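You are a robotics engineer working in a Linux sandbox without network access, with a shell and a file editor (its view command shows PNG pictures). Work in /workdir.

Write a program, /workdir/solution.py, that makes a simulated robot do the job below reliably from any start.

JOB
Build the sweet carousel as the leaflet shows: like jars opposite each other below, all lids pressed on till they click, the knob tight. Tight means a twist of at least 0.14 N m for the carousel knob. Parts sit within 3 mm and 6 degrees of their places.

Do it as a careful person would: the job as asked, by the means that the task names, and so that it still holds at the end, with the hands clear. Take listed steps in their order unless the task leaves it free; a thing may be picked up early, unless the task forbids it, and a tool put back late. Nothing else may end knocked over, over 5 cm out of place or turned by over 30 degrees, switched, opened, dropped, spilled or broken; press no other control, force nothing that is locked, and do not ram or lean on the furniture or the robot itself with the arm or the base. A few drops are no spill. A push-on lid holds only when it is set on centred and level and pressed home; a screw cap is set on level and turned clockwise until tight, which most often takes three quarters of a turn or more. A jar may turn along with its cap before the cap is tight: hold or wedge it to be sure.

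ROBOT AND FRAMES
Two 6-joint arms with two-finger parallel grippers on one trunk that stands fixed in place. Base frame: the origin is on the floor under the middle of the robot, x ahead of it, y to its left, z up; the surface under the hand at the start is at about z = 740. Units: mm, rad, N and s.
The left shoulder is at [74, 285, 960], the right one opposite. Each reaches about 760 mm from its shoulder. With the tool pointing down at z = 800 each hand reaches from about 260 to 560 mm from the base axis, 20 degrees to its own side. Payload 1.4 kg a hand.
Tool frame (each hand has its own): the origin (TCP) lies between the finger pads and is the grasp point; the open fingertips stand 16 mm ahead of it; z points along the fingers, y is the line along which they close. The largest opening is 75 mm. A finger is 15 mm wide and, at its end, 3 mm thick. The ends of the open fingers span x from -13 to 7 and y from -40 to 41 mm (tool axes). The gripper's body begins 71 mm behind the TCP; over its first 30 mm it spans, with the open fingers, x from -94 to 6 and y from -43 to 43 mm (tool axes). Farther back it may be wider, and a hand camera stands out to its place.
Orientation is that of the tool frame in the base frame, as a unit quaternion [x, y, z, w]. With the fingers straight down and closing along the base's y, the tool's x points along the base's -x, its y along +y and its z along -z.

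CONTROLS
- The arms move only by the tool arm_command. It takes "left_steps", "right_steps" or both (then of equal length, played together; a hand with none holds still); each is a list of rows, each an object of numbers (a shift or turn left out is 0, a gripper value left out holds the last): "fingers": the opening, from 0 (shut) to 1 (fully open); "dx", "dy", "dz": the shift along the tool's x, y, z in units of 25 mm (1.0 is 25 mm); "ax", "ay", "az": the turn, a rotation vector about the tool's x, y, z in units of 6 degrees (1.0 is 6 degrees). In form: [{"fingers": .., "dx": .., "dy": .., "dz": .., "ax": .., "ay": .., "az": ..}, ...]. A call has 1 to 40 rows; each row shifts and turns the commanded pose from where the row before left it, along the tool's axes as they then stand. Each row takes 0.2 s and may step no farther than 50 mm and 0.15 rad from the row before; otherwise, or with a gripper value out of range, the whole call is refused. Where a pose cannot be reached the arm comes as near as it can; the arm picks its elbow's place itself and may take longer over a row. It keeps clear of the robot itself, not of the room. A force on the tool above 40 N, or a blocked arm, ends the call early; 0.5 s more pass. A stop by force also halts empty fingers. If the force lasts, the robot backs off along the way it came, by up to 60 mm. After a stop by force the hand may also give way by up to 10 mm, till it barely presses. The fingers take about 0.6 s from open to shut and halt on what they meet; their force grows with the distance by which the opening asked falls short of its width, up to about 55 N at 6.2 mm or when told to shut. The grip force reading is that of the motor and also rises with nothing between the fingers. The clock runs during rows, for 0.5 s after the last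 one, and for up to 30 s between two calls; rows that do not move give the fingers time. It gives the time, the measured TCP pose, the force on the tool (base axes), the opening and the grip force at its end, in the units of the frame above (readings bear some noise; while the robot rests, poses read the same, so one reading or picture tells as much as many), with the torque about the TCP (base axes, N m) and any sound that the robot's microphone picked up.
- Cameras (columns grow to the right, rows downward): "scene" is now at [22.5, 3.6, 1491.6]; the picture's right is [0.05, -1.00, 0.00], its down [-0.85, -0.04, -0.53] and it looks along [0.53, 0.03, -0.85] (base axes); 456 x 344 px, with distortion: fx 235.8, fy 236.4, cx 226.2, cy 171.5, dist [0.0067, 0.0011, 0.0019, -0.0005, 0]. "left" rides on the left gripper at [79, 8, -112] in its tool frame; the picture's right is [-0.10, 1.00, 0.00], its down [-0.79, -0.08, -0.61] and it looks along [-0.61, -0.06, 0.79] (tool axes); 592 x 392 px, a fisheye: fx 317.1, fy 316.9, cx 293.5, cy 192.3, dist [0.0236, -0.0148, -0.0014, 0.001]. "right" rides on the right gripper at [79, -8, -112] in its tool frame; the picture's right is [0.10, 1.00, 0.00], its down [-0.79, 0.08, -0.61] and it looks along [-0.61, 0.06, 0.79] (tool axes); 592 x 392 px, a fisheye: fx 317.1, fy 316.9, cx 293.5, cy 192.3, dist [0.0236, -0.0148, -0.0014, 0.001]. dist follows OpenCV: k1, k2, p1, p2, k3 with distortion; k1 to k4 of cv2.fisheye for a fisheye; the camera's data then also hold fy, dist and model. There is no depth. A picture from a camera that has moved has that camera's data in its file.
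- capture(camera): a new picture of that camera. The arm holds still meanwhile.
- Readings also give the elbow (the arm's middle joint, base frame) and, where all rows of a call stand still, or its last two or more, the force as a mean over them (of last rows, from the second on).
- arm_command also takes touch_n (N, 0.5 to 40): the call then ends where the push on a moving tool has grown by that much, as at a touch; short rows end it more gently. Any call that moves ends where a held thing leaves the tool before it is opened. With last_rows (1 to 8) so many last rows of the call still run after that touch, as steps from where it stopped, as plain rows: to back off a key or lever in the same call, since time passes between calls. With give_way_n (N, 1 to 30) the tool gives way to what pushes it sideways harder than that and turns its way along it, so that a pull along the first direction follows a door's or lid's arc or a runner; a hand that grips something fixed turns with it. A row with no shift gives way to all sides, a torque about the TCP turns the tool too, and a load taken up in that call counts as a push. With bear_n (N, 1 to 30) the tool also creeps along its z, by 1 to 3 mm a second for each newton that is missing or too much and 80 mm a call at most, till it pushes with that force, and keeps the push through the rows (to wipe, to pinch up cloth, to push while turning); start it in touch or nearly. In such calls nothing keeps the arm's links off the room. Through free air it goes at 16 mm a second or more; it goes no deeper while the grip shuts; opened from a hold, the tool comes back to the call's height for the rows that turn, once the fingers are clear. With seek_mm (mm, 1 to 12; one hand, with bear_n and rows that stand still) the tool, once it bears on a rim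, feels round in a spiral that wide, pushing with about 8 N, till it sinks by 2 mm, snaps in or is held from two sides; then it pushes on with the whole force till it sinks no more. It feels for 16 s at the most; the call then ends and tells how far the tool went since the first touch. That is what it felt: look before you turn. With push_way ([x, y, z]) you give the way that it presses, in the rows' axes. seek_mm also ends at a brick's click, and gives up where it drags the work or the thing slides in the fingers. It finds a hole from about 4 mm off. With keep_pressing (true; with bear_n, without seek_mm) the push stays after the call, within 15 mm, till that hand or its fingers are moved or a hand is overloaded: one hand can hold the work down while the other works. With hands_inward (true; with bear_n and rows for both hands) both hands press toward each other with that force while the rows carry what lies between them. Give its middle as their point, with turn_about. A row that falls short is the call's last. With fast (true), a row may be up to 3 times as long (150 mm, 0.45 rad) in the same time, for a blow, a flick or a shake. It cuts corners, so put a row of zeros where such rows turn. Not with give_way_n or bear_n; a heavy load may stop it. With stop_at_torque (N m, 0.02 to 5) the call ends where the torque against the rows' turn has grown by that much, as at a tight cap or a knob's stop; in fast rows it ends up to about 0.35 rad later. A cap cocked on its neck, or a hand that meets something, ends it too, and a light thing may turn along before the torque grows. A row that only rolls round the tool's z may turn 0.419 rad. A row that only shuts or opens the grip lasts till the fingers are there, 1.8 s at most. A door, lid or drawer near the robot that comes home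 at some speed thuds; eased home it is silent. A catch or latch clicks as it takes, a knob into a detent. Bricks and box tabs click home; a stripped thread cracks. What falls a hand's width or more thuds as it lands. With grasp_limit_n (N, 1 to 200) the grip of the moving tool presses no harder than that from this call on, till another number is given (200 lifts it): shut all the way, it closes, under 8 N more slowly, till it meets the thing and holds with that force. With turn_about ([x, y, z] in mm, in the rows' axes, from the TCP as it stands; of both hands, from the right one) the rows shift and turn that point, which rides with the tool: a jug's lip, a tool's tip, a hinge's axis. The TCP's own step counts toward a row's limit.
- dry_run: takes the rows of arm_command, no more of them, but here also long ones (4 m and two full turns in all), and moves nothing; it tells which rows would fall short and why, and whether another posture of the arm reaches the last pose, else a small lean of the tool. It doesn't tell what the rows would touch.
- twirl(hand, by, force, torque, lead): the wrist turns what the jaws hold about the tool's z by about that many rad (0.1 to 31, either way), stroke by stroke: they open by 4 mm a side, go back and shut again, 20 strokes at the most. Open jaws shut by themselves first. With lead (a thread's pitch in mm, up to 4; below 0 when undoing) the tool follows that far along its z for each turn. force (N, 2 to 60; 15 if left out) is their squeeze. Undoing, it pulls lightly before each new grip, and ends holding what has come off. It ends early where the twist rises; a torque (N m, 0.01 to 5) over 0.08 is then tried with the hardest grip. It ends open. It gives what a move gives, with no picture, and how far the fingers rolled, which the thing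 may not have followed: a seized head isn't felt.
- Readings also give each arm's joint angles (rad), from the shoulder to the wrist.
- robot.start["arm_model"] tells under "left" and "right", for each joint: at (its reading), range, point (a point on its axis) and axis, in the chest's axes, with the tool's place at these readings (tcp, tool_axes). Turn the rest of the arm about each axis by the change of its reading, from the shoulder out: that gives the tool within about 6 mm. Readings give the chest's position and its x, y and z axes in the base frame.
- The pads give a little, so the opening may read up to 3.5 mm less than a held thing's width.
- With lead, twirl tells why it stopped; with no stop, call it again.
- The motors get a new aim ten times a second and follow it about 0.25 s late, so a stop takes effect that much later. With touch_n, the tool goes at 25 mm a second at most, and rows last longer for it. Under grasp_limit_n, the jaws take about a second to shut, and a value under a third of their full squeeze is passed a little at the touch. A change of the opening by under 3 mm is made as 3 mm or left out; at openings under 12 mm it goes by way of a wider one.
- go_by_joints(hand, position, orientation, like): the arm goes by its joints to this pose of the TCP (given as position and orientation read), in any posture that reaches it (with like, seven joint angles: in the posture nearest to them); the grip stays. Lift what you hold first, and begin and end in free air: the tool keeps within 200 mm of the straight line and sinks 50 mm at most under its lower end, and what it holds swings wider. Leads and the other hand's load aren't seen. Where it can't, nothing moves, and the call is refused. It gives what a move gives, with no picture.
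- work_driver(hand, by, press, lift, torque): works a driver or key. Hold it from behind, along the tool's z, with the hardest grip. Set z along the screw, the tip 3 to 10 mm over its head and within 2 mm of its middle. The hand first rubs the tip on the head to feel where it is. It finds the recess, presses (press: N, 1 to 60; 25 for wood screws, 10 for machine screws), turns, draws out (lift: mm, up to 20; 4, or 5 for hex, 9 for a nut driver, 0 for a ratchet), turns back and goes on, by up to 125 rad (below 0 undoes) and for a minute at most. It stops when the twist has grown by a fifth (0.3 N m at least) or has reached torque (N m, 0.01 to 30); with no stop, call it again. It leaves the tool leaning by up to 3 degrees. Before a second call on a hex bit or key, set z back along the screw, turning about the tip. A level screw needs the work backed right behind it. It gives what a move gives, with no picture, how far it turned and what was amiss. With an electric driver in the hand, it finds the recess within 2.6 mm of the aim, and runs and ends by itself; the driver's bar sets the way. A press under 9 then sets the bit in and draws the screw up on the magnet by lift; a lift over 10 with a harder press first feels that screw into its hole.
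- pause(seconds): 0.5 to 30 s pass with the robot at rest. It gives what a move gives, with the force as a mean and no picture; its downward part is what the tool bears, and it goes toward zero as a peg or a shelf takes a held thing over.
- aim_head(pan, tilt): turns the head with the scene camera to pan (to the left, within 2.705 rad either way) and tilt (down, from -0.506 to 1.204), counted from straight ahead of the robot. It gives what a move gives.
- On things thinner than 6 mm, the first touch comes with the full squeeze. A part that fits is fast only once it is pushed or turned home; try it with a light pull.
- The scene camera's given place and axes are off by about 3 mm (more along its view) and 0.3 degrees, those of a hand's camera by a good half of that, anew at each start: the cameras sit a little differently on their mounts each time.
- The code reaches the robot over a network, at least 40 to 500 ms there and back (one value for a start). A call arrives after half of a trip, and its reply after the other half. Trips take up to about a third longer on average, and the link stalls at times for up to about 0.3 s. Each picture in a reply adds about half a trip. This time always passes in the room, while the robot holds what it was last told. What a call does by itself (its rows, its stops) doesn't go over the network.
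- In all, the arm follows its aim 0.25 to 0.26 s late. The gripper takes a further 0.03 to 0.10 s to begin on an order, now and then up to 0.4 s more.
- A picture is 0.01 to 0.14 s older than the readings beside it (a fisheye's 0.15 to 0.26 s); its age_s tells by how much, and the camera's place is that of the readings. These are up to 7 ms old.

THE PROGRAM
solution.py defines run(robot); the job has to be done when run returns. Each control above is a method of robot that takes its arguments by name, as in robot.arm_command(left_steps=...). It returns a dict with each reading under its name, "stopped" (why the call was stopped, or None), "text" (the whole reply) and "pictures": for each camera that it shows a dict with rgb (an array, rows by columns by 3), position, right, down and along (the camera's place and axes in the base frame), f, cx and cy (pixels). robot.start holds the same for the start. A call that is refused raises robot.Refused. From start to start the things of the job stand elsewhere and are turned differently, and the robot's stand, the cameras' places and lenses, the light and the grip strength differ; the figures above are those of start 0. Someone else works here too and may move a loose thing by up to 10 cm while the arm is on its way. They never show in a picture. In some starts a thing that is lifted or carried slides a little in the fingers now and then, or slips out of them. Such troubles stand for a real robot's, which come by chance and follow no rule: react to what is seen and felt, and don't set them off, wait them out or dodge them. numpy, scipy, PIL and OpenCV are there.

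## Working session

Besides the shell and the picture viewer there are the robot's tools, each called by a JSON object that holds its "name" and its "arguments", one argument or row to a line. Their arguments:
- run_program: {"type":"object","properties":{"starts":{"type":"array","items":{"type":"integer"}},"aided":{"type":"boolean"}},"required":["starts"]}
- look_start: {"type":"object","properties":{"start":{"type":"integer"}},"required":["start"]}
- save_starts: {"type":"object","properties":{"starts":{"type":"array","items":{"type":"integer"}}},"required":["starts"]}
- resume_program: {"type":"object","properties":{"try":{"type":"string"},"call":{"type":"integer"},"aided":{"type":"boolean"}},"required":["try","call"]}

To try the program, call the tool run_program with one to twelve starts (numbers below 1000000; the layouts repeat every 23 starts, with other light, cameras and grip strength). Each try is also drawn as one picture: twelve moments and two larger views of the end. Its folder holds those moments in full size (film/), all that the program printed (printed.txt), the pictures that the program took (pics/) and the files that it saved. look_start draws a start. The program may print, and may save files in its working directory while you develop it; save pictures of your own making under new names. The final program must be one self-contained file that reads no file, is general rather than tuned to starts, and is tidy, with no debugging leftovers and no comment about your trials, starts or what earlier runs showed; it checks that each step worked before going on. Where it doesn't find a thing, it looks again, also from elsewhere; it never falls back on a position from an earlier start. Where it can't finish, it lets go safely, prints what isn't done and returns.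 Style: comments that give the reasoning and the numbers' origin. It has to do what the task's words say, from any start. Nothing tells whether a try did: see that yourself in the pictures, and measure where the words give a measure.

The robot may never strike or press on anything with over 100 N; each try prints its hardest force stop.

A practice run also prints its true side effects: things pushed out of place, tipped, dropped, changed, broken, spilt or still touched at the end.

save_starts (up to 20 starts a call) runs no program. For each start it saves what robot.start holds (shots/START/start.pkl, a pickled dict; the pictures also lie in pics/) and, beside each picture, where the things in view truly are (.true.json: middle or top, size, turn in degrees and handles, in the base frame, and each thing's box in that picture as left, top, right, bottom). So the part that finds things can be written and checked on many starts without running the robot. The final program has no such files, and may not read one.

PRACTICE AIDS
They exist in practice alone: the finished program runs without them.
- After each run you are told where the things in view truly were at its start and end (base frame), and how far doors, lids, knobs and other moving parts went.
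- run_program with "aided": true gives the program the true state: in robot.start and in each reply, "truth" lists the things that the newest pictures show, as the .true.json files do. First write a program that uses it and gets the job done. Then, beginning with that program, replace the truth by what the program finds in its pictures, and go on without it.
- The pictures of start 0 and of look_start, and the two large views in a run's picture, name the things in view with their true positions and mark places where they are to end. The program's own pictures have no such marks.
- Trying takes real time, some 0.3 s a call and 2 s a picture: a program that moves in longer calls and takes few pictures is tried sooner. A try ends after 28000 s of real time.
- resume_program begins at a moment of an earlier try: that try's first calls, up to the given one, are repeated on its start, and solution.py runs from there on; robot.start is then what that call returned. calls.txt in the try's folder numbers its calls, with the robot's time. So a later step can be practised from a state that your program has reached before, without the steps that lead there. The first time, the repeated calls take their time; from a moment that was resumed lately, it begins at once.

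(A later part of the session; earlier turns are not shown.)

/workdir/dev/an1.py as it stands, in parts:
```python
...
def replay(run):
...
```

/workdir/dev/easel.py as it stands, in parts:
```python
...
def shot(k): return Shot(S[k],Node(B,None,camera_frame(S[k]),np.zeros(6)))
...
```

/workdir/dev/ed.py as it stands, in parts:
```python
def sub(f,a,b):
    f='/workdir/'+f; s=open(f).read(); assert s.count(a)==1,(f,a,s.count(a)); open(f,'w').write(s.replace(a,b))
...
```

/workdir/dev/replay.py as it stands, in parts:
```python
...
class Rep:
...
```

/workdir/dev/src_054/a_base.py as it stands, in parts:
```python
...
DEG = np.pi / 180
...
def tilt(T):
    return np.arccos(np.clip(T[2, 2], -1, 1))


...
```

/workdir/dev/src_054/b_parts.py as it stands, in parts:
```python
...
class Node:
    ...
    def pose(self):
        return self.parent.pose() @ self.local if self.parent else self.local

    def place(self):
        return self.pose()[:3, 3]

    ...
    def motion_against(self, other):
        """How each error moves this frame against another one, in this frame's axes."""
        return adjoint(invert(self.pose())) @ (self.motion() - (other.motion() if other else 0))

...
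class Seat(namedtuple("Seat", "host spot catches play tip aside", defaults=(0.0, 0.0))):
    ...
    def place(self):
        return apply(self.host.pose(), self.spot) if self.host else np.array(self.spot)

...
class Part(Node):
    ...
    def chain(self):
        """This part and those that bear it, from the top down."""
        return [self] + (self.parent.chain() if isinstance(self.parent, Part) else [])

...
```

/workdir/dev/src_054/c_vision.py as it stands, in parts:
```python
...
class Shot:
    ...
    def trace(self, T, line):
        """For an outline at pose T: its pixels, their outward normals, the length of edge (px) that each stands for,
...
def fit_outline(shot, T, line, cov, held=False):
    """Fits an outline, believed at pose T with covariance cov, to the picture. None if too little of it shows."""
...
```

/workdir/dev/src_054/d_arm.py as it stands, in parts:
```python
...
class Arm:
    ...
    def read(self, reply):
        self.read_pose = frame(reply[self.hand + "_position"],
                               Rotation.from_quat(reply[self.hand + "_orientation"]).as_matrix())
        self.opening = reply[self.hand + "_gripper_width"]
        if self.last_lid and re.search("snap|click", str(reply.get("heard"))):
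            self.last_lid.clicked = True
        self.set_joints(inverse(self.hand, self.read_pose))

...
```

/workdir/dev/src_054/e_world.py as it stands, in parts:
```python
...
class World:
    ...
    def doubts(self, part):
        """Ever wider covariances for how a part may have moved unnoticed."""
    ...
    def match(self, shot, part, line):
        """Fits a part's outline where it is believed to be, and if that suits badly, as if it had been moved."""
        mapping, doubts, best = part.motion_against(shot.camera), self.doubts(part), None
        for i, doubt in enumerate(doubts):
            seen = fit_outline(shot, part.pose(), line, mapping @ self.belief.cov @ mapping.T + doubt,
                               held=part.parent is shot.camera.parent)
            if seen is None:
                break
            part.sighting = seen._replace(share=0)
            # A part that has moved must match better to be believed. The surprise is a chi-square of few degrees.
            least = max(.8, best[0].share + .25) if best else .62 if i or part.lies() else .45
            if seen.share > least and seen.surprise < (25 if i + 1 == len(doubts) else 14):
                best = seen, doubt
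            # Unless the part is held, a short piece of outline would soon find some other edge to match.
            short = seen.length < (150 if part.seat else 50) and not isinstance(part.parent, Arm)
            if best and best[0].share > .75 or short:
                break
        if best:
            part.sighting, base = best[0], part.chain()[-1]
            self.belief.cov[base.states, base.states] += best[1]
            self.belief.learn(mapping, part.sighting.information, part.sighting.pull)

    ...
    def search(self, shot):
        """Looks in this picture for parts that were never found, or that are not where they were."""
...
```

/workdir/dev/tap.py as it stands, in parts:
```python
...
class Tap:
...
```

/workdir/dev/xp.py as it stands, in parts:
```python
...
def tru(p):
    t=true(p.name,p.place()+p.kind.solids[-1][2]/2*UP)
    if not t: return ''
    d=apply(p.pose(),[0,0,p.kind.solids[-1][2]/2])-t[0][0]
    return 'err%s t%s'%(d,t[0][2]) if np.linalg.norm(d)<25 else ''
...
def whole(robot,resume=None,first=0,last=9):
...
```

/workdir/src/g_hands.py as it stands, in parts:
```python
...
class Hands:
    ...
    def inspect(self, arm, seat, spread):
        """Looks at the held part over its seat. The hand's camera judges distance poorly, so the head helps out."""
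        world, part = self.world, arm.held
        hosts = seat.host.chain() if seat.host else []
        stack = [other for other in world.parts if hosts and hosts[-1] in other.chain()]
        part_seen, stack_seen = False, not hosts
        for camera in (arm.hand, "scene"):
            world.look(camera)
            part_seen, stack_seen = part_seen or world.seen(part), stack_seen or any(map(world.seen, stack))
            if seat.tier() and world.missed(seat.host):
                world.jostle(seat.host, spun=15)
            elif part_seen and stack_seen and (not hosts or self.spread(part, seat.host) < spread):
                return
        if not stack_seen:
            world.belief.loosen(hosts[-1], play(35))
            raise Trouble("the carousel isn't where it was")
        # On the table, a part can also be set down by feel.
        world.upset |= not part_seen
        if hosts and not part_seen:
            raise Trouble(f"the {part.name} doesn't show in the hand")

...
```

View /workdir/v/a.png

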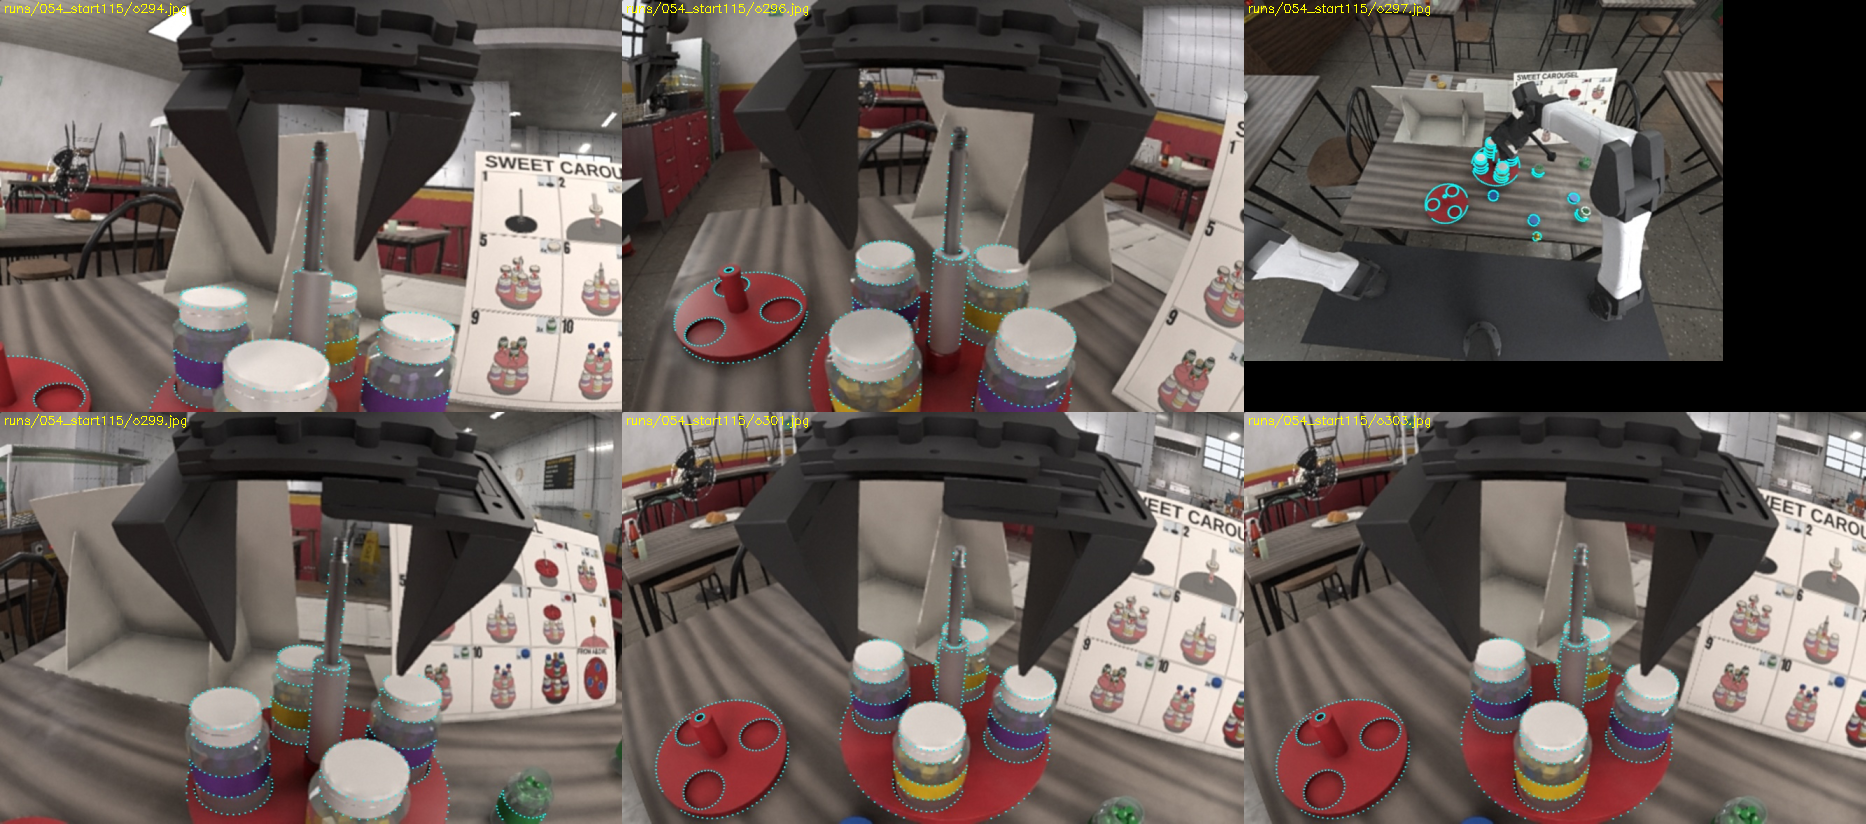

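View /workdir/v/b.png

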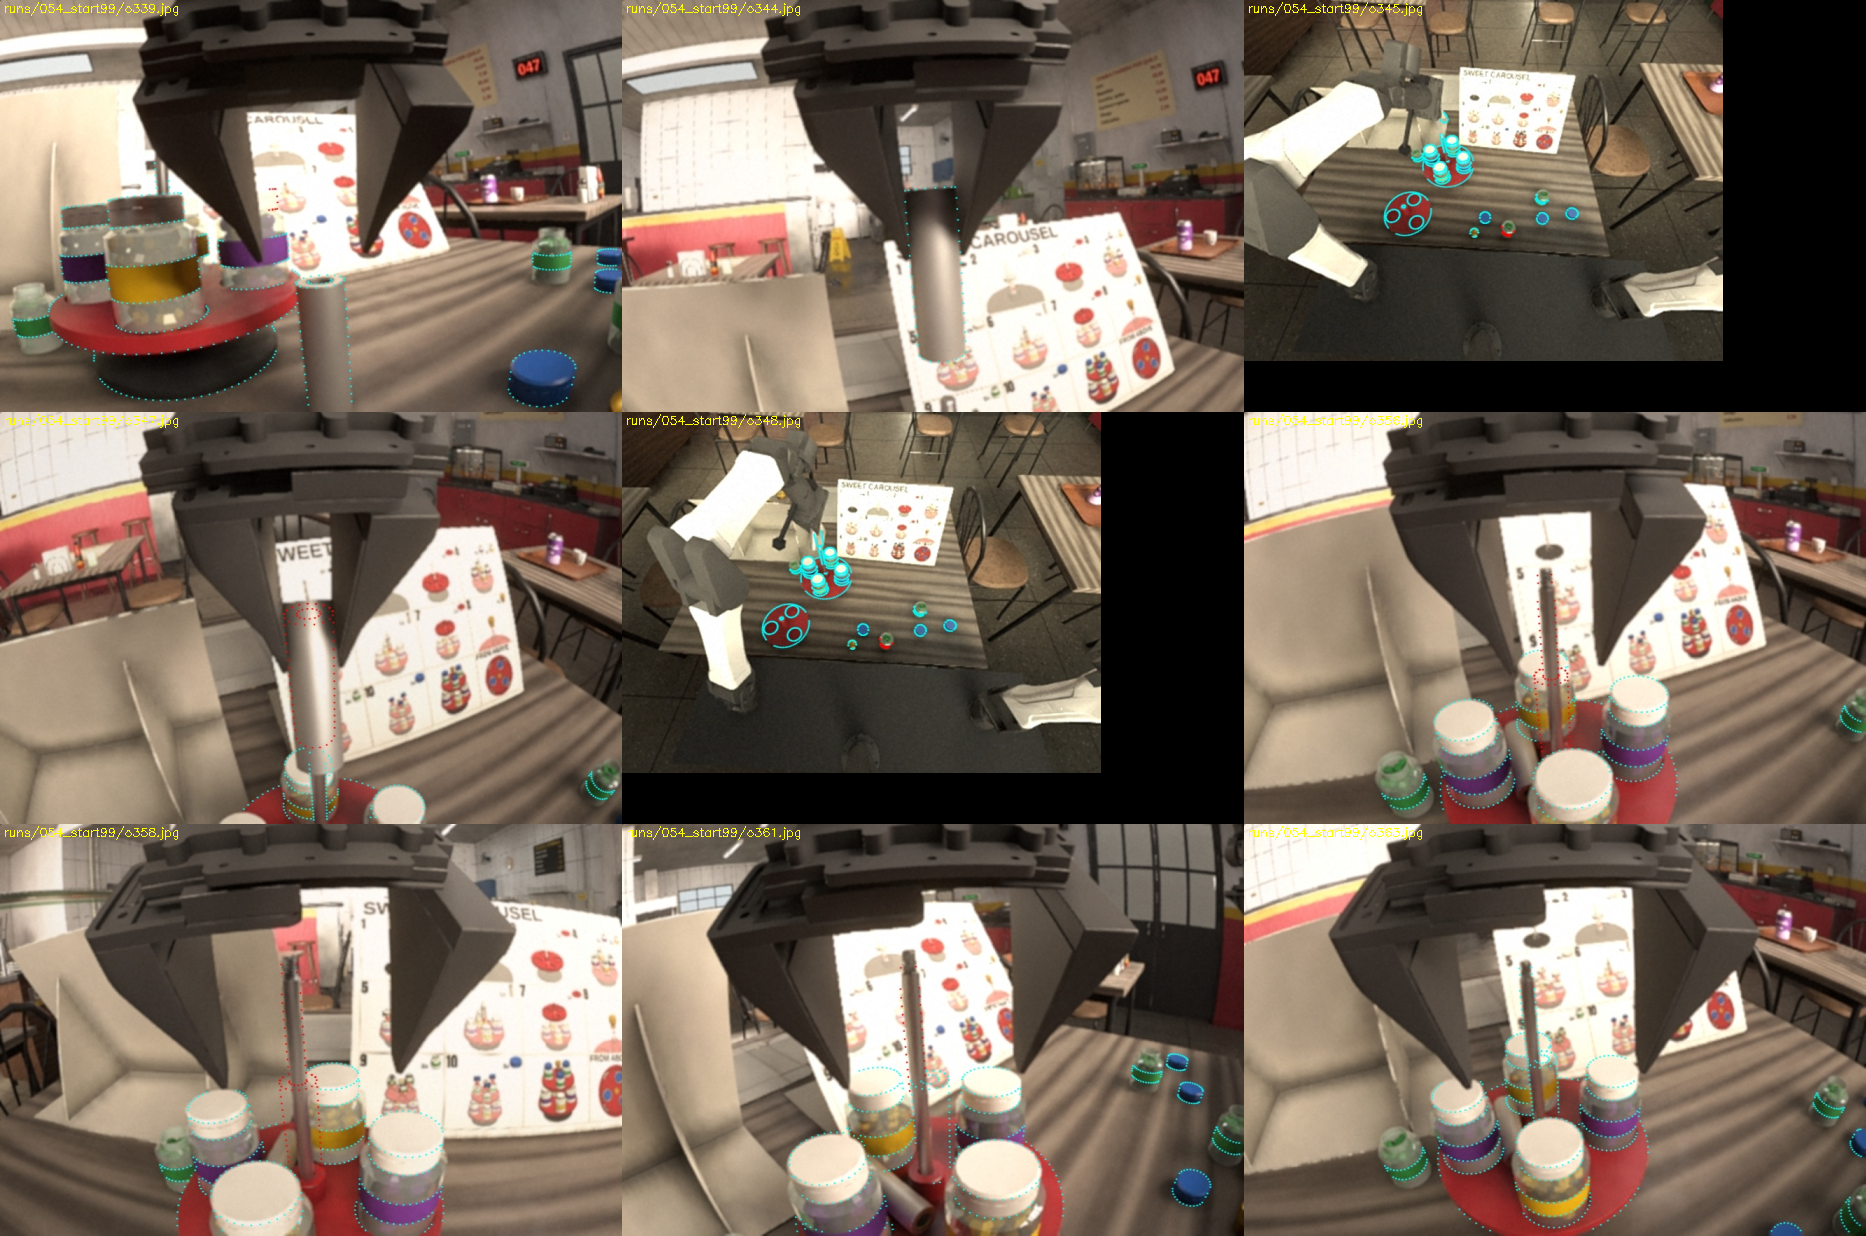

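```bash
cd /workdir && cat > dev/r115.py <<'E'
import sys
exec(open('/workdir/dev/replay.py').read())
World.look=_look
_match=World.match
name=sys.argv[2]; a,b=map(int,sys.argv[3:5])
def match(s,shot,part,line):
    was=part.local.copy(); _match(s,shot,part,line)
    if part.name==name and a<=TAP.n<=b:
        sg=part.sighting
        builtins.print('  ',TAP.n,'fisheye' if shot.fisheye else 'scene',None if sg is None else 'share %.2f len %.0f sur %.0f'%(sg.share,sg.length,sg.surprise),'local',part.local[:3,3],'moved',(part.local-was)[:3,3],'tilt %.1f'%(tilt(part.local if part.seat else part.pose())/DEG),'sd',np.sqrt(np.diag(s.belief.cov)[part.states])*[1,1,1,57,57,57],'host z',part.chain()[-1].place()[2].round(1),tru(part))
World.match=match
print=lambda *a,**k:0 if str(a[0]).startswith('Done') else builtins.print('  ',TAP.n,*a)
checkpoint=lambda *a:0
rep=Rep(sys.argv[1],b+1); TAP=Tap(rep)
try: whole(TAP)
except End as e: builtins.print('   diverged',e)
E
(OMP_NUM_THREADS=1 python dev/r115.py 054_start115 sleeve 270 304 > /tmp/a.txt 2>&1 &  OMP_NUM_THREADS=1 python dev/r115.py 054_start99 sleeve 335 350 > /tmp/b.txt 2>&1; wait); grep -v "^\[" /tmp/a.txt | tail -20; grep -v "^\[" /tmp/b.txt | tail; cat src/c_vision.py | sed -n 1,175p
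```

```text
   280 fisheye share 0.70 len 117 sur 0 local [41.9  0.1 43.9] moved [-0.3  0.1  0.1] tilt 0.5 sd [0.2 0.5 0.6 0.5 0.3 0.2] host z 989.7 err[ 4.5 -0.5  0.2] t0
   281 scene share 0.85 len 6 sur 0 local [41.9  0.1 43.9] moved [ 0. -0. -0.] tilt 0.5 sd [0.2 0.5 0.6 0.5 0.3 0.2] host z 989.6 err[ 4.4 -0.5  0.1] t0
   281 [281 615s]   inspect [ -1.3   1.5 176.6] sd 0.87 tilt 0.5 err[ 4.4 -0.5  0.1] t0 err[ 3.7 -0.3  0.5] t0
   283 fisheye share 0.79 len 117 sur 0 local [41.9  0.1 43.9] moved [-0.  0. -0.] tilt 0.5 sd [0.2 0.4 0.6 0.5 0.2 0.2] host z 966.7 err[ 4.3 -0.3  0.2] t1
   284 scene share 0.74 len 6 sur 0 local [41.9  0.1 43.9] moved [-0. -0. -0.] tilt 0.5 sd [0.2 0.4 0.6 0.5 0.2 0.2] host z 966.8 err[ 4.3 -0.3  0.3] t1
   284 [284 617s]   inspect [ -0.6  -1.4 153.8] sd 0.84 tilt 0.5 err[ 4.3 -0.3  0.3] t1 err[ 3.7 -0.2  0.5] t0
   289 [289 625s]   in [ -0.1  -0.1 139.5]
   290 [290 627s]   in [  0.8   0.  127.9]
   291 [291 631s]   lower [ 0.4 -0.  -0.3] hd -0 q3 1.74
   294 fisheye share 0.80 len 46 sur 2 local [-0.1  0.5 69.9] moved [-0.1  0.5 -3.1] tilt 0.5 sd [0.5 1.4 0.6 2.2 0.6 0. ] host z 740.0 err[ 3.1 -0.6 -2.6] t0
   296 fisheye share 0.71 len 79 sur 0 local [-0.6  0.3 69.9] moved [-0.5 -0.2 -0. ] tilt 0.7 sd [0.4 0.9 0.4 0.9 0.4 0. ] host z 740.0 err[ 3.2 -0.8 -2.6] t0
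   297 scene share 0.58 len 6 sur 0 local [-0.6  0.3 69.9] moved [0. 0. 0.] tilt 0.7 sd [0.4 0.9 0.4 0.9 0.4 0. ] host z 740.0 err[ 3.2 -0.8 -2.6] t0
   299 fisheye share 0.64 len 76 sur 0 local [-0.6  0.4 69.9] moved [ 0.1  0.1 -0. ] tilt 0.6 sd [0.3 0.5 0.3 0.5 0.3 0. ] host z 740.0 err[ 3.1 -1.  -2.6] t0
   299 Trying again, as the sleeve doesn't sit in its place.
   301 fisheye share 0.48 len 60 sur 0 local [-0.6  0.5 69.9] moved [-0.   0.1 -0. ] tilt 0.5 sd [0.3 0.5 0.3 0.5 0.2 0. ] host z 740.0 err[ 3.1 -1.  -2.6] t0
   301 Trying again, as no arm can bring the sleeve to its place.
   303 fisheye share 0.50 len 61 sur 0 local [-0.6  0.5 69.8] moved [-0.  0. -0.] tilt 0.5 sd [0.3 0.5 0.3 0.5 0.2 0. ] host z 740.0 err[ 3.  -1.  -2.7] t0
   303 Trying again, as no arm can bring the sleeve to its place.
   305 Trying again, as no arm can bring the sleeve to its place.
   diverged (306, 'arm_command')
   340 [340 773s]   reach left miss [1.9 0.2 1.5] hd 7 down 50 q3 2.63 err[ 4.1 -1.3  0.5] t0
   344 fisheye share 0.96 len 118 sur 1 local [39.5  0.2 44.2] moved [-0.3  0.2  0.4] tilt 0.2 sd [0.4 0.3 0.5 0.4 0.4 0.2] host z 989.2 err[ 4.4 -1.2  0.7] t0
   345 scene share 1.00 len 5 sur 7 local [15.5  0.2 70.8] moved [-24.   -0.   26.7] tilt 24.5 sd [2.1 1.8 5.1 4.5 5.3 0.2] host z 990.5 err[23.9 -7.3 -1.4] t0
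   345 [345 781s]   inspect [ 33.6  -9.7 177.5] sd 2.76 tilt 24.5 err[23.9 -7.3 -1.4] t0 err[ 4.2 -1.1  0.5] t0
   347 fisheye share 0.00 len 139 sur 2 local [15.5  0.2 70.9] moved [0. 0. 0.] tilt 0.1 sd [2.1 1.8 5.1 4.5 5.3 0.2] host z 966.3 err[ 20.7  -6.2 -10.2] t25
   348 scene share 0.63 len 9 sur 1 local [12.7  0.2 73.3] moved [-2.9 -0.   2.4] tilt 1.3 sd [2.7 2.3 4.  4.1 4.8 0.2] host z 965.3 
   348 [348 786s]   inspect [  4.9  -1.3 152.3] sd 3.52 tilt 1.3  err[ 4.2 -1.1  0.5] t0
   351 [351 792s]   in [  1.    0.6 138.3]
   351 [351 792s]   lower [  0.    0.3 138.5] hd 0 q3 1.16
   diverged (352, 'arm_command')


# ---------------------------------------------------------------- pictures

# No single picture of a part is trusted beyond the accuracy of the part's model.
MODEL_ACCURACY = play(.15, .15, .3, .2)


def camera_frame(picture):
    u, _, v = np.linalg.svd(np.array([picture["right"], picture["down"], picture["along"]], float).T)
    return frame(picture["position"], u @ v)


class Shot:
    """One picture with its lens. blocked marks the pixels that the camera's own gripper covers."""

    def __init__(self, picture, camera):
        self.camera = camera
        self.image = np.asarray(picture["rgb"], np.float32)
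        self.focal = np.array([picture["f"], picture.get("fy", picture["f"])])
        self.centre = np.array([picture["cx"], picture["cy"]])
        self.lens = np.r_[picture.get("dist", ()), np.zeros(5)]
        self.fisheye = picture.get("model") == "fisheye"
        self.size = np.array(self.image.shape[1::-1])
        self.blocked = np.zeros(self.image.shape[:2], np.uint8)
        self.accuracy = MODEL_ACCURACY
        smooth = cv2.GaussianBlur(self.image, (0, 0), 1.3 if self.fisheye else .8)
        self.slopes = [cv2.Sobel(smooth, cv2.CV_32F, 1 - i, i) / 8 for i in (0, 1)]
        # A median over about three times a jar's width takes the small parts out of the picture.
        self.backdrop = np.float32(cv2.medianBlur(np.uint8(self.image), 121 if self.fisheye else 41))

    def pixels(self, X):
        """Pixels of points given in the camera's frame (OpenCV's two lens models)."""
        k = self.lens
        if self.fisheye:
            r = np.hypot(X[..., 0], X[..., 1]) + 1e-9
            t = np.arctan2(r, X[..., 2])
            flat = X[..., :2] * (t * np.polyval([k[3], k[2], k[1], k[0], 1], t * t) / r)[..., None]
        else:
            x, y = (X[..., i] / np.maximum(X[..., 2], 1e-3) for i in (0, 1))
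            r2 = x * x + y * y
            grow = np.polyval([k[4], k[1], k[0], 1], r2)
            flat = np.stack([x * grow + 2 * k[2] * x * y + k[3] * (r2 + 2 * x * x),
                             y * grow + 2 * k[3] * x * y + k[2] * (r2 + 2 * y * y)], -1)
        return flat * self.focal + self.centre

    def project(self, points):
        return self.pixels(apply(invert(self.camera.pose()), points))

    def overlooks(self, places):
        """Whether it looks down on these places by over 20 degrees. A flatter view confuses height with distance."""
        eye = self.camera.place()
        return eye[2] - TABLE > np.tan(20 * DEG) * apart(places, eye)

    def shows(self, uv, fingers_too=True):
        inside = ((uv > 3) & (uv < self.size - 4)).all(-1)
        u, v = np.moveaxis(np.clip(uv, 0, self.size - 1).astype(int), -1, 0)
        return inside & (self.blocked[v, u] < (1 if fingers_too else 2))

    @staticmethod
    def sample(image, uv):
        flat = np.pad(uv.reshape(-1, 2), ((0, -(uv.size // 2) % 256), (0, 0))).astype(np.float32).reshape(-1, 256, 2)
        values = cv2.remap(image, flat, None, cv2.INTER_CUBIC, borderMode=cv2.BORDER_REPLICATE)
        return values.reshape(-1, 3)[:uv.size // 2].reshape(*uv.shape[:-1], 3)

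    def trace(self, T, line):
        """For an outline at pose T: its pixels, their outward normals, the length of edge (px) that each stands for,
        and how each pixel moves (2x6) with the part's six errors."""
        to_camera = invert(self.camera.pose()) @ T
        X = apply(to_camera, line.points)
        uv = self.pixels(X)
        rate = np.stack([self.pixels(X + .1 * axis) - uv for axis in to_camera[:3, :3].T], -1) / .1
        tangent, outward = (np.einsum("nij,nj->ni", rate, v) for v in (line.along, line.outward))
        normal = unit(tangent[:, ::-1] * [1, -1])
        normal *= np.sign((normal * outward).sum(1))[:, None]
        rate = np.concatenate([rate, np.cross(line.points[:, None], rate)], -1)
        return np.where(X[:, 2:] > 20, uv, -99), normal, np.linalg.norm(tangent, axis=1) * line.length, rate

    def light(self, places):
        """How much of the usual light is on the table at these places: its grey is about 100, or 45 in deep shadow."""
        return np.clip(self.sample(self.backdrop, self.project(places)).mean(-1) / 100, .45, 1)

    def edge_strength(self, uv, normal, mix):
        """From -1 to 1: how well the picture's slope at each pixel suits an edge with this normal."""
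        across = -sum(self.sample(self.slopes[i], uv) * normal[..., i:i + 1] for i in (0, 1))
        # Slopes of 10 grey levels a pixel are clear edges; an edge of unknown sign counts for less.
        return np.where(mix.any(-1), np.tanh((across * mix).sum(-1) / 10), np.tanh(abs(across).mean(-1) / 10) - .3)

    def edge_offsets(self, uv, normal, mix, reach):
        """How far along its normal each edge point truly lies (px, to a tenth or so), and the contrast there."""
        steps = np.arange(-reach - 1, reach + 1.01, .5)
        across = uv[:, None] + steps[:, None] * normal[:, None]
        tangent = (normal[:, ::-1] * [1, -1])[:, None]
        profile = sum(self.sample(self.image, across + k * tangent) for k in (-1, 0, 1)) / 3
        fall = profile[:, :-4] + profile[:, 1:-3] - profile[:, 3:-1] - profile[:, 4:]
        fall = np.where(mix.any(1)[:, None], (fall * mix[:, None]).sum(2), abs(fall).mean(2))
        steps = steps[2:-2]
        peak = (fall[:, 1:-1] >= fall[:, :-2]) & (fall[:, 1:-1] > fall[:, 2:])
        i = 1 + np.argmax(np.where(peak, fall[:, 1:-1], -1) * np.exp(-(steps[1:-1] / reach) ** 2), 1)
        rows = np.arange(len(i))
        a, b, c = (fall[rows, i + k] for k in (-1, 0, 1))
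        return steps[i] + np.clip(.25 * (a - c) / np.minimum(a - 2 * b + c, -1e-3), -.5, .5), b * peak[rows, i - 1]


def hidden(eye, points, parts, balls):
    """Which points are hidden from the eye by these parts, these balls (x, y, z, radius) or the robot's plate."""
    distance = np.linalg.norm(points - eye, axis=1)[:, None]
    ways = (points - eye) / distance
    along = ways @ (balls[:, :3] - eye).T
    miss = ((balls[:, :3] - eye) ** 2).sum(1) - along ** 2
    covered = ((miss < balls[:, 3] ** 2) & (along > 0) & (along < distance)).any(1)
    crossing = eye + ways * (PLATE[2] - eye[2]) / (ways[:, 2:] + 1e-9)
    on_plate = (crossing[:, 0] < PLATE[0] + 6) & (abs(crossing[:, 1]) < PLATE[1] + 6)
    covered |= on_plate & (eye[2] > PLATE[2]) & (points[:, 2] < PLATE[2])
    for part, T, margin in parts:
        e, d = (eye - T[:3, 3]) @ T[:3, :3], ways @ T[:3, :3] + 1e-9
        radius, bottom, top = (np.array(part.kind.solids) + [margin, -margin, margin]).T
        a, b = (d[:, :2] ** 2).sum(1)[:, None], (d[:, :2] @ e[:2])[:, None]
        root = b * b - a * (e[:2] @ e[:2] - radius ** 2)
        half = np.sqrt(np.maximum(root, 0))
        caps = np.sort([(bottom - e[2]) / d[:, 2:], (top - e[2]) / d[:, 2:]], 0)
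        enter, leave = np.maximum((-b - half) / a, caps[0]), np.minimum((half - b) / a, caps[1])
        covered |= ((root > 0) & (enter < leave) & (leave > 0) & (enter < distance - 3)).any(1)
    return covered


# step: the part's six errors; share: the part of the visible outline that was found; length: of that outline (px).
Sighting = namedtuple("Sighting", "step information pull share length surprise")


def fit_outline(shot, T, line, cov, held=False):
    """Fits an outline, believed at pose T with covariance cov, to the picture. None if too little of it shows."""

    def solve(information, pull):
        return cov @ np.linalg.solve(np.eye(6) + information @ cov, pull)

    uv, normal, length, rate = shot.trace(T, line)
    shows = shot.shows(uv, not held)
    if shows.sum() < 10 or length[shows].sum() < 16:
        return None

    # First the outline is tried on a grid of poses, up to three standard deviations along each way in which its
    # errors move it across itself. The grid is 1.5 px fine, or coarser if that would take over 4000 poses.
    some = np.flatnonzero(shows)[::1 + shows.sum() // 70]
    variances, ways = np.linalg.eigh(cov)
    root = ways * np.sqrt(np.maximum(variances, 0))
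    _, sizes, modes = np.linalg.svd(np.einsum("ni,nij->nj", normal[some], rate[some]) @ root / np.sqrt(len(some)))
    grids = (np.floor(3 * sizes / fine) for fine in 1.5 * 1.2 ** np.arange(60))
    counts = next(n for n in grids if (2 * n + 1).prod() < 4000)
    tries = np.stack(np.meshgrid(*(np.arange(-n, n + 1) * 3 / (n + .5) for n in counts)), -1).reshape(-1, 6)
    odds = (tries ** 2).sum(1)
    steps = tries[odds < 13] @ modes @ root.T
    tried = uv[some] + np.einsum("nij,hj->hni", rate[some], steps)
    score = (shot.edge_strength(tried, normal[some], line.mix[some]) * shot.shows(tried, not held)).mean(1)
    step = steps[np.argmax(score - .012 * odds[odds < 13])]

    # Then each edge point looks for its edge, in ever narrower strips, and the pose follows by least squares.
    for reach in (6, 4, 3, 2, 2) if shot.fisheye else (3, 2, 2):
        uv, normal, length, rate = shot.trace(T @ nudge(step), line)
        shows = shot.shows(uv, not held)
        if shows.sum() < 10:
            return None
        offset, contrast = shot.edge_offsets(uv[shows], normal[shows], line.mix[shows], reach)
        rows = np.einsum("ni,nij->nj", normal[shows], rate[shows])
        signed = line.mix[shows].any(1)
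        # Points scatter by about 0.4 px, and those nearer than 3 px to each other share their noise.
        weight = (np.clip(contrast / 30, 0, 1) ** 2 * np.minimum(length[shows] / 3, 1) * np.where(signed, 1, .4)
                  / (1 + (offset / (reach / 3)) ** 2) ** 2 / .4 ** 2)
        # Blur and sharpening make a whole outline look up to 0.2 px too wide or narrow; that is averaged out.
        weights = np.diag(weight) - np.outer(weight, weight) / (weight.sum() + 1 / .2 ** 2)
        information, pull = rows.T @ weights @ rows, rows.T @ weights @ (offset + rows @ step)
        damping = np.linalg.inv(np.eye(6) + information * shot.accuracy ** 2)
        information, pull = damping @ information, damping @ pull
        step = solve(information, pull)
    counted = length[shows] * np.where(signed, 1, .3)
```

```bash
cd /workdir && cat > dev/heldstat.py <<'E'
import glob,re,collections,sys
c=collections.Counter()
for d in sorted(sum((glob.glob(f'/workdir/runs/{b}_*') for b in sys.argv[1:]),[])):
    T=open(d+'/trace.txt').read().split('\n'); held=None; looks=[]
    for i,l in enumerate(T):
        w=l.split()
        if len(w)<3: continue
        if w[2]=='bring': held=re.match(r'\w\w\d',w[4]).group(0); seat=l
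        if w[2]=='look': looks.append(l)
        elif w[2]=='inspect' and held:
            ls=looks[-2:] if 'look scene' in looks[-1] else looks[-1:]
            sh=[(re.search(held+r':([\d.]+)/(\d+)(\*\d+)?',x) or [None,None,None,None]) for x in ls]
            key=(held[:2],)+tuple('none' if s[1] is None else 'miss' if float(s[1])==0 else 'jump' if s[3] else 'seen' for s in sh)
            c[key]+=1
            if key[1]!='seen' or 'jump' in key: print(d[-12:],w[0],key,[s[0] for s in sh],' '.join(w[3:])[:120])
for k in sorted(c): print(k,c[k])
E
python dev/heldstat.py 048 050 051 053 054
```

```text
/048_start58 [182 ('gj', 'jump') ['gj0:0.9/3*5'] [-4.5 -1. 26.3] sd 0.63 tilt 0.4 err[ 1.9 -2.6 0. ] t0 err[ 1.7 -2.1 -0.2] t4
/048_start63 [98 ('gj', 'miss', 'miss') ['gj1:0.0/2', 'gj1:0.0/1'] [ 6.1 -0. 34.9] sd 0.00 tilt 1.2
/048_start64 [314 ('st', 'miss', 'seen') ['st0:0.0/1', 'st0:0.8/4'] [ -0.9 0.2 100.5] sd 0.69 tilt 0.2 err[ 1.8 -2.9 1.5] t0 err[ 1.7 -3.1 0.5] t0
/050_start76 [103 ('gj', 'jump') ['gj1:1.0/4*5'] [-3. -1.3 29.3] sd 0.63 tilt 0.7 err[-3.9 2.7 -0. ] t1 err[-2.8 2.8 -0. ] t4
/050_start82 [65 ('lj', 'jump') ['lj0:1.0/4*6'] [-0.5 -2.5 26.3] sd 0.54 tilt 0.2 err[-0.9 7. 1.2] t1 err[-0.8 7.5 0.3] t0
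/053_start96 [309 ('st', 'miss', 'seen') ['st0:0.0/0', 'st0:0.6/1'] [ -1.1 -0.4 101.2] sd 0.54 tilt 0.5 err[-0.2 -1. 0.2] t0 err[-0.2 -0.4 0.5] t0
/053_start96 [312 ('st', 'miss', 'seen') ['st0:0.0/0', 'st0:0.7/1'] [-0.2 -0.4 81.5] sd 0.49 tilt 0.5 err[-0.6 -1. 0.5] t0 err[-0.3 -0.4 0.5] t0
054_start109 [298 ('ss', 'jump', 'seen') ['ss0:1.0/2*6', 'ss0:0.8/0'] [ 6.5 -3.9 174.8] sd 0.73 tilt 4.8 err[4.5 4.2 0.2] t4 err[5.9 4.1 0.5] t0
054_start114 [71 ('gj', 'jump') ['gj0:1.0/9*9'] [-3.2 -1.5 22.9] sd 0.58 tilt 1.0 err[1.3 6. 0.8] t1 err[1.5 6.4 0.2] t0
/054_start99 [345 ('ss', 'seen', 'jump') ['ss0:1.0/1', 'ss0:1.0/7*35'] [ 33.6 -9.7 177.5] sd 2.76 tilt 24.5 err[23.9 -7.3 -1.4] t0 err[ 4.2 -1.1 0.5] t0
/054_start99 [348 ('ss', 'miss', 'seen') ['ss0:0.0/2', 'ss0:0.6/1'] [ 4.9 -1.3 152.3] sd 3.52 tilt 1.3 err[ 4.2 -1.1 0.5] t0
('bl', 'seen') 301
('bl', 'seen', 'none') 22
('gj', 'jump') 3
('gj', 'miss', 'miss') 1
('gj', 'seen') 229
('kk', 'seen') 109
('kk', 'seen', 'none') 4
('lj', 'jump') 1
('lj', 'seen') 232
('lt', 'seen', 'seen') 120
('mj', 'seen') 330
('ss', 'jump', 'seen') 1
('ss', 'miss', 'seen') 1
('ss', 'seen') 11
('ss', 'seen', 'jump') 1
('ss', 'seen', 'none') 15
('ss', 'seen', 'seen') 92
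('st', 'miss', 'seen') 3
('st', 'seen', 'seen') 105
('wl', 'seen') 449
('wl', 'seen', 'none') 13
('wl', 'seen', 'seen') 2
('ww', 'seen') 60
('ww', 'seen', 'none') 65
```

```bash
cd /workdir && PYTHONPATH=dev python - <<'E'
from ed import *
sub('src/e_world.py','''            # Unless the part is held, a short piece of outline would soon find some other edge to match.
            short = seen.length < (150 if part.seat else 50) and not isinstance(part.parent, Arm)
''','''            # A short piece of outline would soon find some other edge to match, except in the camera's own fingers.
            short = seen.length < (150 if part.seat else 50) and not held
''')
sub('src/e_world.py','''        mapping, doubts, best = part.motion_against(shot.camera), self.doubts(part), None
        for i, doubt in enumerate(doubts):
            seen = fit_outline(shot, part.pose(), line, mapping @ self.belief.cov @ mapping.T + doubt,
                               held=part.parent is shot.camera.parent)
''','''        mapping, doubts, best = part.motion_against(shot.camera), self.doubts(part), None
        held = part.parent is shot.camera.parent
        for i, doubt in enumerate(doubts):
            seen = fit_outline(shot, part.pose(), line, mapping @ self.belief.cov @ mapping.T + doubt, held)
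''')
sub('src/g_hands.py','''            part_seen, stack_seen = part_seen or world.seen(part), stack_seen or any(map(world.seen, stack))
''','''            # To the head, only a tier is large enough to be sure of.
            part_seen |= world.seen(part) and (camera == arm.hand or bool(part.kind.pockets))
            stack_seen |= any(map(world.seen, stack))
''')
E
grep -n "part.seat\b" src/e_world.py src/g_hands.py src/h_job.py | head -30
```

```text
src/e_world.py:78:        part.lost, part.fitted, part.seat, part.origin = True, False, None, None
src/e_world.py:219:            short = seen.length < (150 if part.seat else 50) and not held
src/g_hands.py:169:        views = [T for T in views if not part.seat and arm.room_in_joints(T) > .05 and planner.room(T, opening) > 15]
src/g_hands.py:173:            if not world.seen(part) and part.seat:
src/g_hands.py:201:        self.world.belief.loosen(part, play(2, 2, 2) if part.seat else part.table_play(8))
src/g_hands.py:241:        way = rise if part.seat else max((rise + 15 * UP + aside for aside in asides), key=room)
src/g_hands.py:242:        arm.move(shifted(start, way), step=15, free=not part.seat)
src/g_hands.py:331:        part.seat, arm.held = seat, None
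src/g_hands.py:336:            part.seat, part.credit = None, 1
src/g_hands.py:346:        world, seat, ever_seen = self.world, part.seat, False
src/h_job.py:88:        waiting = [part for part in waiting if part.seat] or waiting
```

```bash
cd /workdir && cat > dev/confstat.py <<'E'
import glob,re,collections,sys
c=collections.Counter(); low=[]
for d in sorted(sum((glob.glob(f'/workdir/runs/{b}_*') for b in sys.argv[1:]),[])):
    T=open(d+'/trace.txt').read().split('\n'); looks=[]
    for i,l in enumerate(T):
        w=l.split()
        if len(w)<3: continue
        if w[2]=='look': looks.append(l)
        elif w[2]=='fitted':
            share=float(re.search(r'share ([\d.]+)',l).group(1)); off=[float(x) for x in re.search(r'\[([-\d. ]+)\] tilt',l).group(1).split()]
            c[w[3][:2],len(looks),'scene' if 'look scene' in looks[-1] else 'hand']+=1
            low.append((share,w[3][:2],off[2]))
            if len(looks)>1 or share<.5: print(d[-12:],w[0],w[3],len(looks),[(x.split()[3],(re.search(w[3]+r':\S+',x) or [''])[0]) for x in looks],off,share)
            looks=[]
        elif w[2] not in('spin','TEXT'): looks=[]
for k in sorted(c): print(k,c[k])
import numpy as np
for n in sorted({x[1] for x in low}): print(n,np.percentile([x[0] for x in low if x[1]==n],[0,5,50]).round(2),np.percentile([x[2] for x in low if x[1]==n],[0,5,50,95,100]).round(1))
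E
python dev/confstat.py 048 050 051 053 054 | cut -c1-200
```

```text
/048_start58 [78 ww0 2 [('left', ''), ('left', '')] [-0.2, -0.3, -0.0] 0.98
/048_start58 [104 lt0 2 [('left', 'lt0:0.0/0'), ('left', '')] [0.5, 0.3, 0.9] 0.97
/048_start59 [39 ww0 2 [('left', ''), ('left', '')] [0.7, -0.0, 0.5] 0.95
/048_start61 [68 lt0 1 [('left', 'lt0:0.5/3')] [0.4, -0.0, 0.5] 0.45
/048_start61 [336 st0 1 [('left', 'st0:0.5/0')] [0.1, 0.3, 0.5] 0.48
/048_start62 [59 ww0 2 [('left', ''), ('left', '')] [-0.2, -0.4, -0.1] 0.98
/048_start63 [42 ww0 2 [('left', ''), ('left', '')] [-0.2, -0.0, -0.6] 0.91
/048_start64 [36 ww0 2 [('right', ''), ('right', '')] [0.3, -0.2, -0.1] 0.96
/048_start64 [62 lt0 2 [('left', 'lt0:0.0/0'), ('left', '')] [0.7, 0.5, 0.7] 0.98
/048_start65 [48 ww0 2 [('left', ''), ('left', '')] [-0.2, -0.2, -0.6] 0.99
/048_start67 [34 ww0 2 [('right', ''), ('right', '')] [0.3, -0.4, -0.6] 0.97
/048_start68 [57 lt0 2 [('left', 'lt0:0.0/0'), ('left', '')] [0.9, -0.3, 0.7] 0.98
/048_start68 [343 st0 2 [('left', 'st0:0.0/5'), ('left', '')] [0.5, -0.5, -0.2] 0.98
/048_start69 [42 ww0 2 [('right', ''), ('right', '')] [0.1, 0.4, -0.1] 0.94
/048_start70 [38 ww0 2 [('right', ''), ('right', '')] [0.0, 0.5, -0.0] 1.0
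/050_start71 [63 ww0 2 [('left', ''), ('left', '')] [0.5, 0.0, 0.3] 0.96
/050_start72 [45 ww0 2 [('left', ''), ('left', '')] [-0.9, 0.2, -0.7] 0.98
/050_start72 [72 lt0 2 [('left', 'lt0:0.0/4'), ('left', '')] [0.5, 0.2, 0.7] 0.99
/050_start73 [56 ww0 2 [('left', ''), ('left', '')] [-0.1, 0.2, -0.2] 0.93
/050_start73 [77 lt0 1 [('left', 'lt0:0.5/0')] [-0.4, 0.1, 0.5] 0.46
/050_start74 [53 ww0 2 [('left', ''), ('left', '')] [-0.5, 0.5, -0.4] 0.96
/050_start75 [34 ww0 2 [('left', ''), ('left', '')] [-0.2, 0.6, -0.1] 0.93
/050_start75 [128 gj0 2 [('right', ''), ('right', '')] [0.5, 1.1, 1.5] 0.84
/050_start76 [44 ww0 2 [('right', ''), ('right', '')] [1.0, 0.6, 0.2] 0.97
/050_start77 [50 ww0 2 [('right', ''), ('right', '')] [0.3, 0.1, 0.1] 0.9
/050_start77 [77 lt0 2 [('left', 'lt0:0.0/1'), ('left', '')] [0.5, 0.0, 0.6] 0.97
/050_start78 [42 ww0 2 [('left', ''), ('left', '')] [0.5, -0.4, -0.1] 0.95
/050_start79 [39 ww0 2 [('right', ''), ('right', '')] [0.5, 0.6, -0.0] 1.0
/050_start80 [63 ww0 2 [('left', ''), ('left', '')] [0.8, -0.1, 0.6] 0.97
/050_start80 [86 lt0 1 [('left', 'lt0:0.5/0')] [0.4, -0.7, 0.1] 0.46
/050_start81 [65 ww0 2 [('left', ''), ('left', '')] [-0.4, -0.0, -0.7] 0.97
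/050_start82 [35 ww0 2 [('left', ''), ('left', '')] [0.4, -0.3, 0.1] 0.97
/051_start72 [48 ww0 2 [('left', ''), ('left', '')] [-0.1, 0.1, -0.1] 0.91
/051_start84 [49 ww0 2 [('left', ''), ('left', '')] [-0.2, 0.0, -0.3] 0.94
/051_start85 [51 ww0 2 [('left', ''), ('left', '')] [0.0, 0.6, -0.2] 1.0
/051_start85 [77 lt0 2 [('left', 'lt0:0.0/0'), ('left', '')] [0.7, -0.3, 0.7] 0.99
/051_start86 [46 ww0 2 [('left', ''), ('left', '')] [0.5, -0.2, -0.2] 0.99
/051_start86 [315 ss0 2 [('left', ''), ('left', '')] [0.1, 0.2, -1.8] 0.76
/051_start87 [33 ww0 2 [('right', ''), ('right', '')] [0.1, -0.2, -0.4] 0.98
/051_start87 [61 lt0 2 [('left', 'lt0:0.0/2'), ('left', '')] [0.1, -0.2, 0.6] 0.98
/051_start87 [450 mj2 2 [('left', ''), ('left', 'mj2:0.9/8')] [0.3, 1.0, 0.2] 0.9
/051_start88 [51 ww0 2 [('left', ''), ('left', '')] [1.6, -0.2, 0.8] 1.0
/051_start88 [138 lj0 2 [('left', ''), ('left', '')] [-0.8, -0.3, -0.8] 0.9
/051_start90 [81 ww0 2 [('left', ''), ('left', '')] [0.3, -0.3, -0.2] 0.97
/051_start90 [113 lt0 2 [('left', 'lt0:0.0/0'), ('left', '')] [-0.4, -0.3, 0.3] 0.94
/051_start91 [64 lt0 2 [('left', 'lt0:0.0/5'), ('left', '')] [0.7, -0.1, 0.7] 0.98
/051_start91 [324 ss0 4 [('left', ''), ('left', ''), ('scene', ''), ('left', '')] [-0.1, 0.7, 0.1] 0.91
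/051_start92 [36 ww0 2 [('right', ''), ('right', '')] [0.6, 0.3, 0.2] 0.97
/051_start92 [295 ss0 4 [('right', ''), ('right', ''), ('scene', ''), ('right', '')] [-0.2, 0.5, -2.0] 0.78
/051_start92 [315 st0 1 [('left', 'st0:0.5/0')] [-0.3, 0.3, 0.1] 0.48
/051_start93 [40 ww0 2 [('right', ''), ('right', '')] [0.2, -0.1, -0.4] 0.98
/051_start93 [61 lt0 1 [('left', 'lt0:0.5/0')] [0.1, -0.2, 0.0] 0.47
/051_start94 [65 ww0 2 [('left', ''), ('left', '')] [-0.0, 0.6, 0.0] 0.99
/051_start94 [322 ss0 4 [('left', ''), ('left', ''), ('scene', ''), ('left', '')] [0.5, -0.3, 0.6] 0.9
053_start100 [54 ww0 2 [('right', ''), ('right', '')] [0.7, 1.2, 0.3] 1.0
053_start101 [43 ww0 2 [('left', ''), ('left', '')] [0.2, -0.3, -0.2] 0.96
053_start102 [60 ww0 2 [('left', ''), ('left', '')] [0.3, 0.3, -0.3] 0.97
053_start102 [84 lt0 2 [('left', 'lt0:0.0/1'), ('left', '')] [0.6, 0.2, 0.7] 0.98
053_start102 [341 ss0 4 [('left', ''), ('left', ''), ('scene', ''), ('left', '')] [-0.0, 0.6, 0.3] 0.88
053_start103 [59 ww0 2 [('left', ''), ('left', '')] [0.3, -0.3, -0.1] 0.96
053_start103 [84 lt0 1 [('left', 'lt0:0.5/0')] [0.0, 0.1, -0.3] 0.47
053_start104 [84 ww0 2 [('left', ''), ('left', '')] [-0.3, -0.4, -0.4] 1.0
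/053_start88 [56 ww0 2 [('left', ''), ('left', '')] [1.8, -0.1, 0.7] 0.98
/053_start90 [65 ww0 2 [('right', ''), ('right', '')] [0.2, 0.2, -0.3] 0.97
/053_start90 [90 lt0 2 [('left', 'lt0:0.0/1'), ('left', '')] [-0.5, -0.0, 0.1] 0.92
/053_start95 [38 ww0 2 [('left', ''), ('left', '')] [1.0, -0.2, 0.5] 0.98
/053_start96 [52 ww0 2 [('left', ''), ('left', '')] [0.8, -0.1, 0.6] 0.94
/053_start96 [318 st0 1 [('left', 'st0:0.5/0')] [-0.3, 0.1, 0.1] 0.46
/053_start97 [74 lt0 1 [('left', 'lt0:0.5/1')] [0.5, -0.4, -0.0] 0.49
/053_start98 [47 ww0 2 [('left', ''), ('left', '')] [0.0, -0.4, 0.2] 0.98
/053_start99 [106 ww0 2 [('left', ''), ('left', '')] [0.4, 0.6, 0.2] 0.94
054_start105 [35 ww0 2 [('left', ''), ('left', '')] [1.8, 0.0, 0.7] 0.98
054_start107 [60 ww0 2 [('left', ''), ('left', '')] [0.4, -0.4, -0.2] 1.0
054_start107 [82 lt0 2 [('left', 'lt0:0.0/0'), ('left', '')] [1.1, -0.1, 0.9] 0.99
054_start108 [54 ww0 2 [('left', ''), ('left', '')] [-0.7, 0.2, -0.5] 0.99
054_start109 [38 ww0 2 [('left', ''), ('left', '')] [0.6, 0.2, 0.5] 1.0
054_start109 [339 st0 2 [('left', 'st0:0.0/1'), ('left', '')] [-0.7, -0.3, -0.2] 0.92
054_start110 [62 lt0 2 [('left', 'lt0:0.0/0'), ('left', '')] [0.5, 0.2, 0.8] 0.98
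054_start111 [51 ww0 2 [('left', ''), ('left', '')] [-0.2, -0.1, -0.0] 1.0
054_start112 [49 ww0 2 [('right', ''), ('right', '')] [0.1, 0.6, 0.2] 0.96
054_start113 [41 ww0 2 [('right', ''), ('right', '')] [0.3, -0.5, -0.7] 0.93
054_start114 [34 ww0 2 [('left', ''), ('left', '')] [0.9, -0.2, 0.6] 0.98
054_start114 [61 lt0 2 [('left', 'lt0:0.0/0'), ('left', '')] [0.5, -0.1, 0.5] 0.97
054_start114 [332 st0 2 [('left', 'st0:0.0/0'), ('left', '')] [-0.1, -0.0, -0.5] 0.95
054_start115 [35 ww0 2 [('right', ''), ('right', '')] [0.6, 1.0, 0.5] 0.96
054_start116 [37 ww0 2 [('right', ''), ('right', '')] [-0.3, 0.4, 0.2] 0.97
054_start116 [59 lt0 2 [('left', 'lt0:0.0/0'), ('left', '')] [0.6, 0.4, 0.7] 0.96
054_start116 [334 ss0 4 [('left', ''), ('left', ''), ('scene', ''), ('left', '')] [0.5, 0.1, 0.4] 0.84
/054_start99 [74 ww0 2 [('left', ''), ('left', '')] [0.6, 0.5, 0.2] 0.98
('bl', 1, 'hand') 312
('gj', 1, 'hand') 348
('gj', 2, 'hand') 1
('kk', 1, 'hand') 108
('lj', 1, 'hand') 337
('lj', 2, 'hand') 1
('lt', 1, 'hand') 44
('lt', 2, 'hand') 15
('mj', 1, 'hand') 497
('mj', 2, 'hand') 1
('ss', 1, 'hand') 49
('ss', 2, 'hand') 1
('ss', 4, 'hand') 5
('st', 1, 'hand') 51
('st', 2, 'hand') 3
('wl', 1, 'hand') 440
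('ww', 1, 'hand') 7
('ww', 2, 'hand') 53
bl [0.76 0.93 1.  ] [-0.6 -0.4 -0.1  0.3  0.8]
gj [0.84 0.93 1.  ] [-1.  -0.2  0.1  1.1  1.8]
kk [0.71 0.76 0.95] [-1.5 -1.2  0.   0.8  0.9]
lj [0.88 0.94 0.99] [-1.2 -0.2  0.1  0.7  2. ]
lt [0.45 0.47 0.85] [-0.3 -0.1  0.4  0.8  1. ]
mj [0.9  0.93 0.98] [-0.3 -0.1  0.2  1.1  1.8]
ss [0.65 0.73 0.9 ] [-2.1 -1.8  0.   0.7  1.7]
st [0.46 0.49 0.95] [-0.5 -0.2  0.2  0.6  0.7]
wl [0.58 0.82 0.95] [-1.3 -1.2 -0.8 -0.4  0.2]
ww [0.9  0.93 0.97] [-0.7 -0.6 -0.1  0.6  0.8]
```

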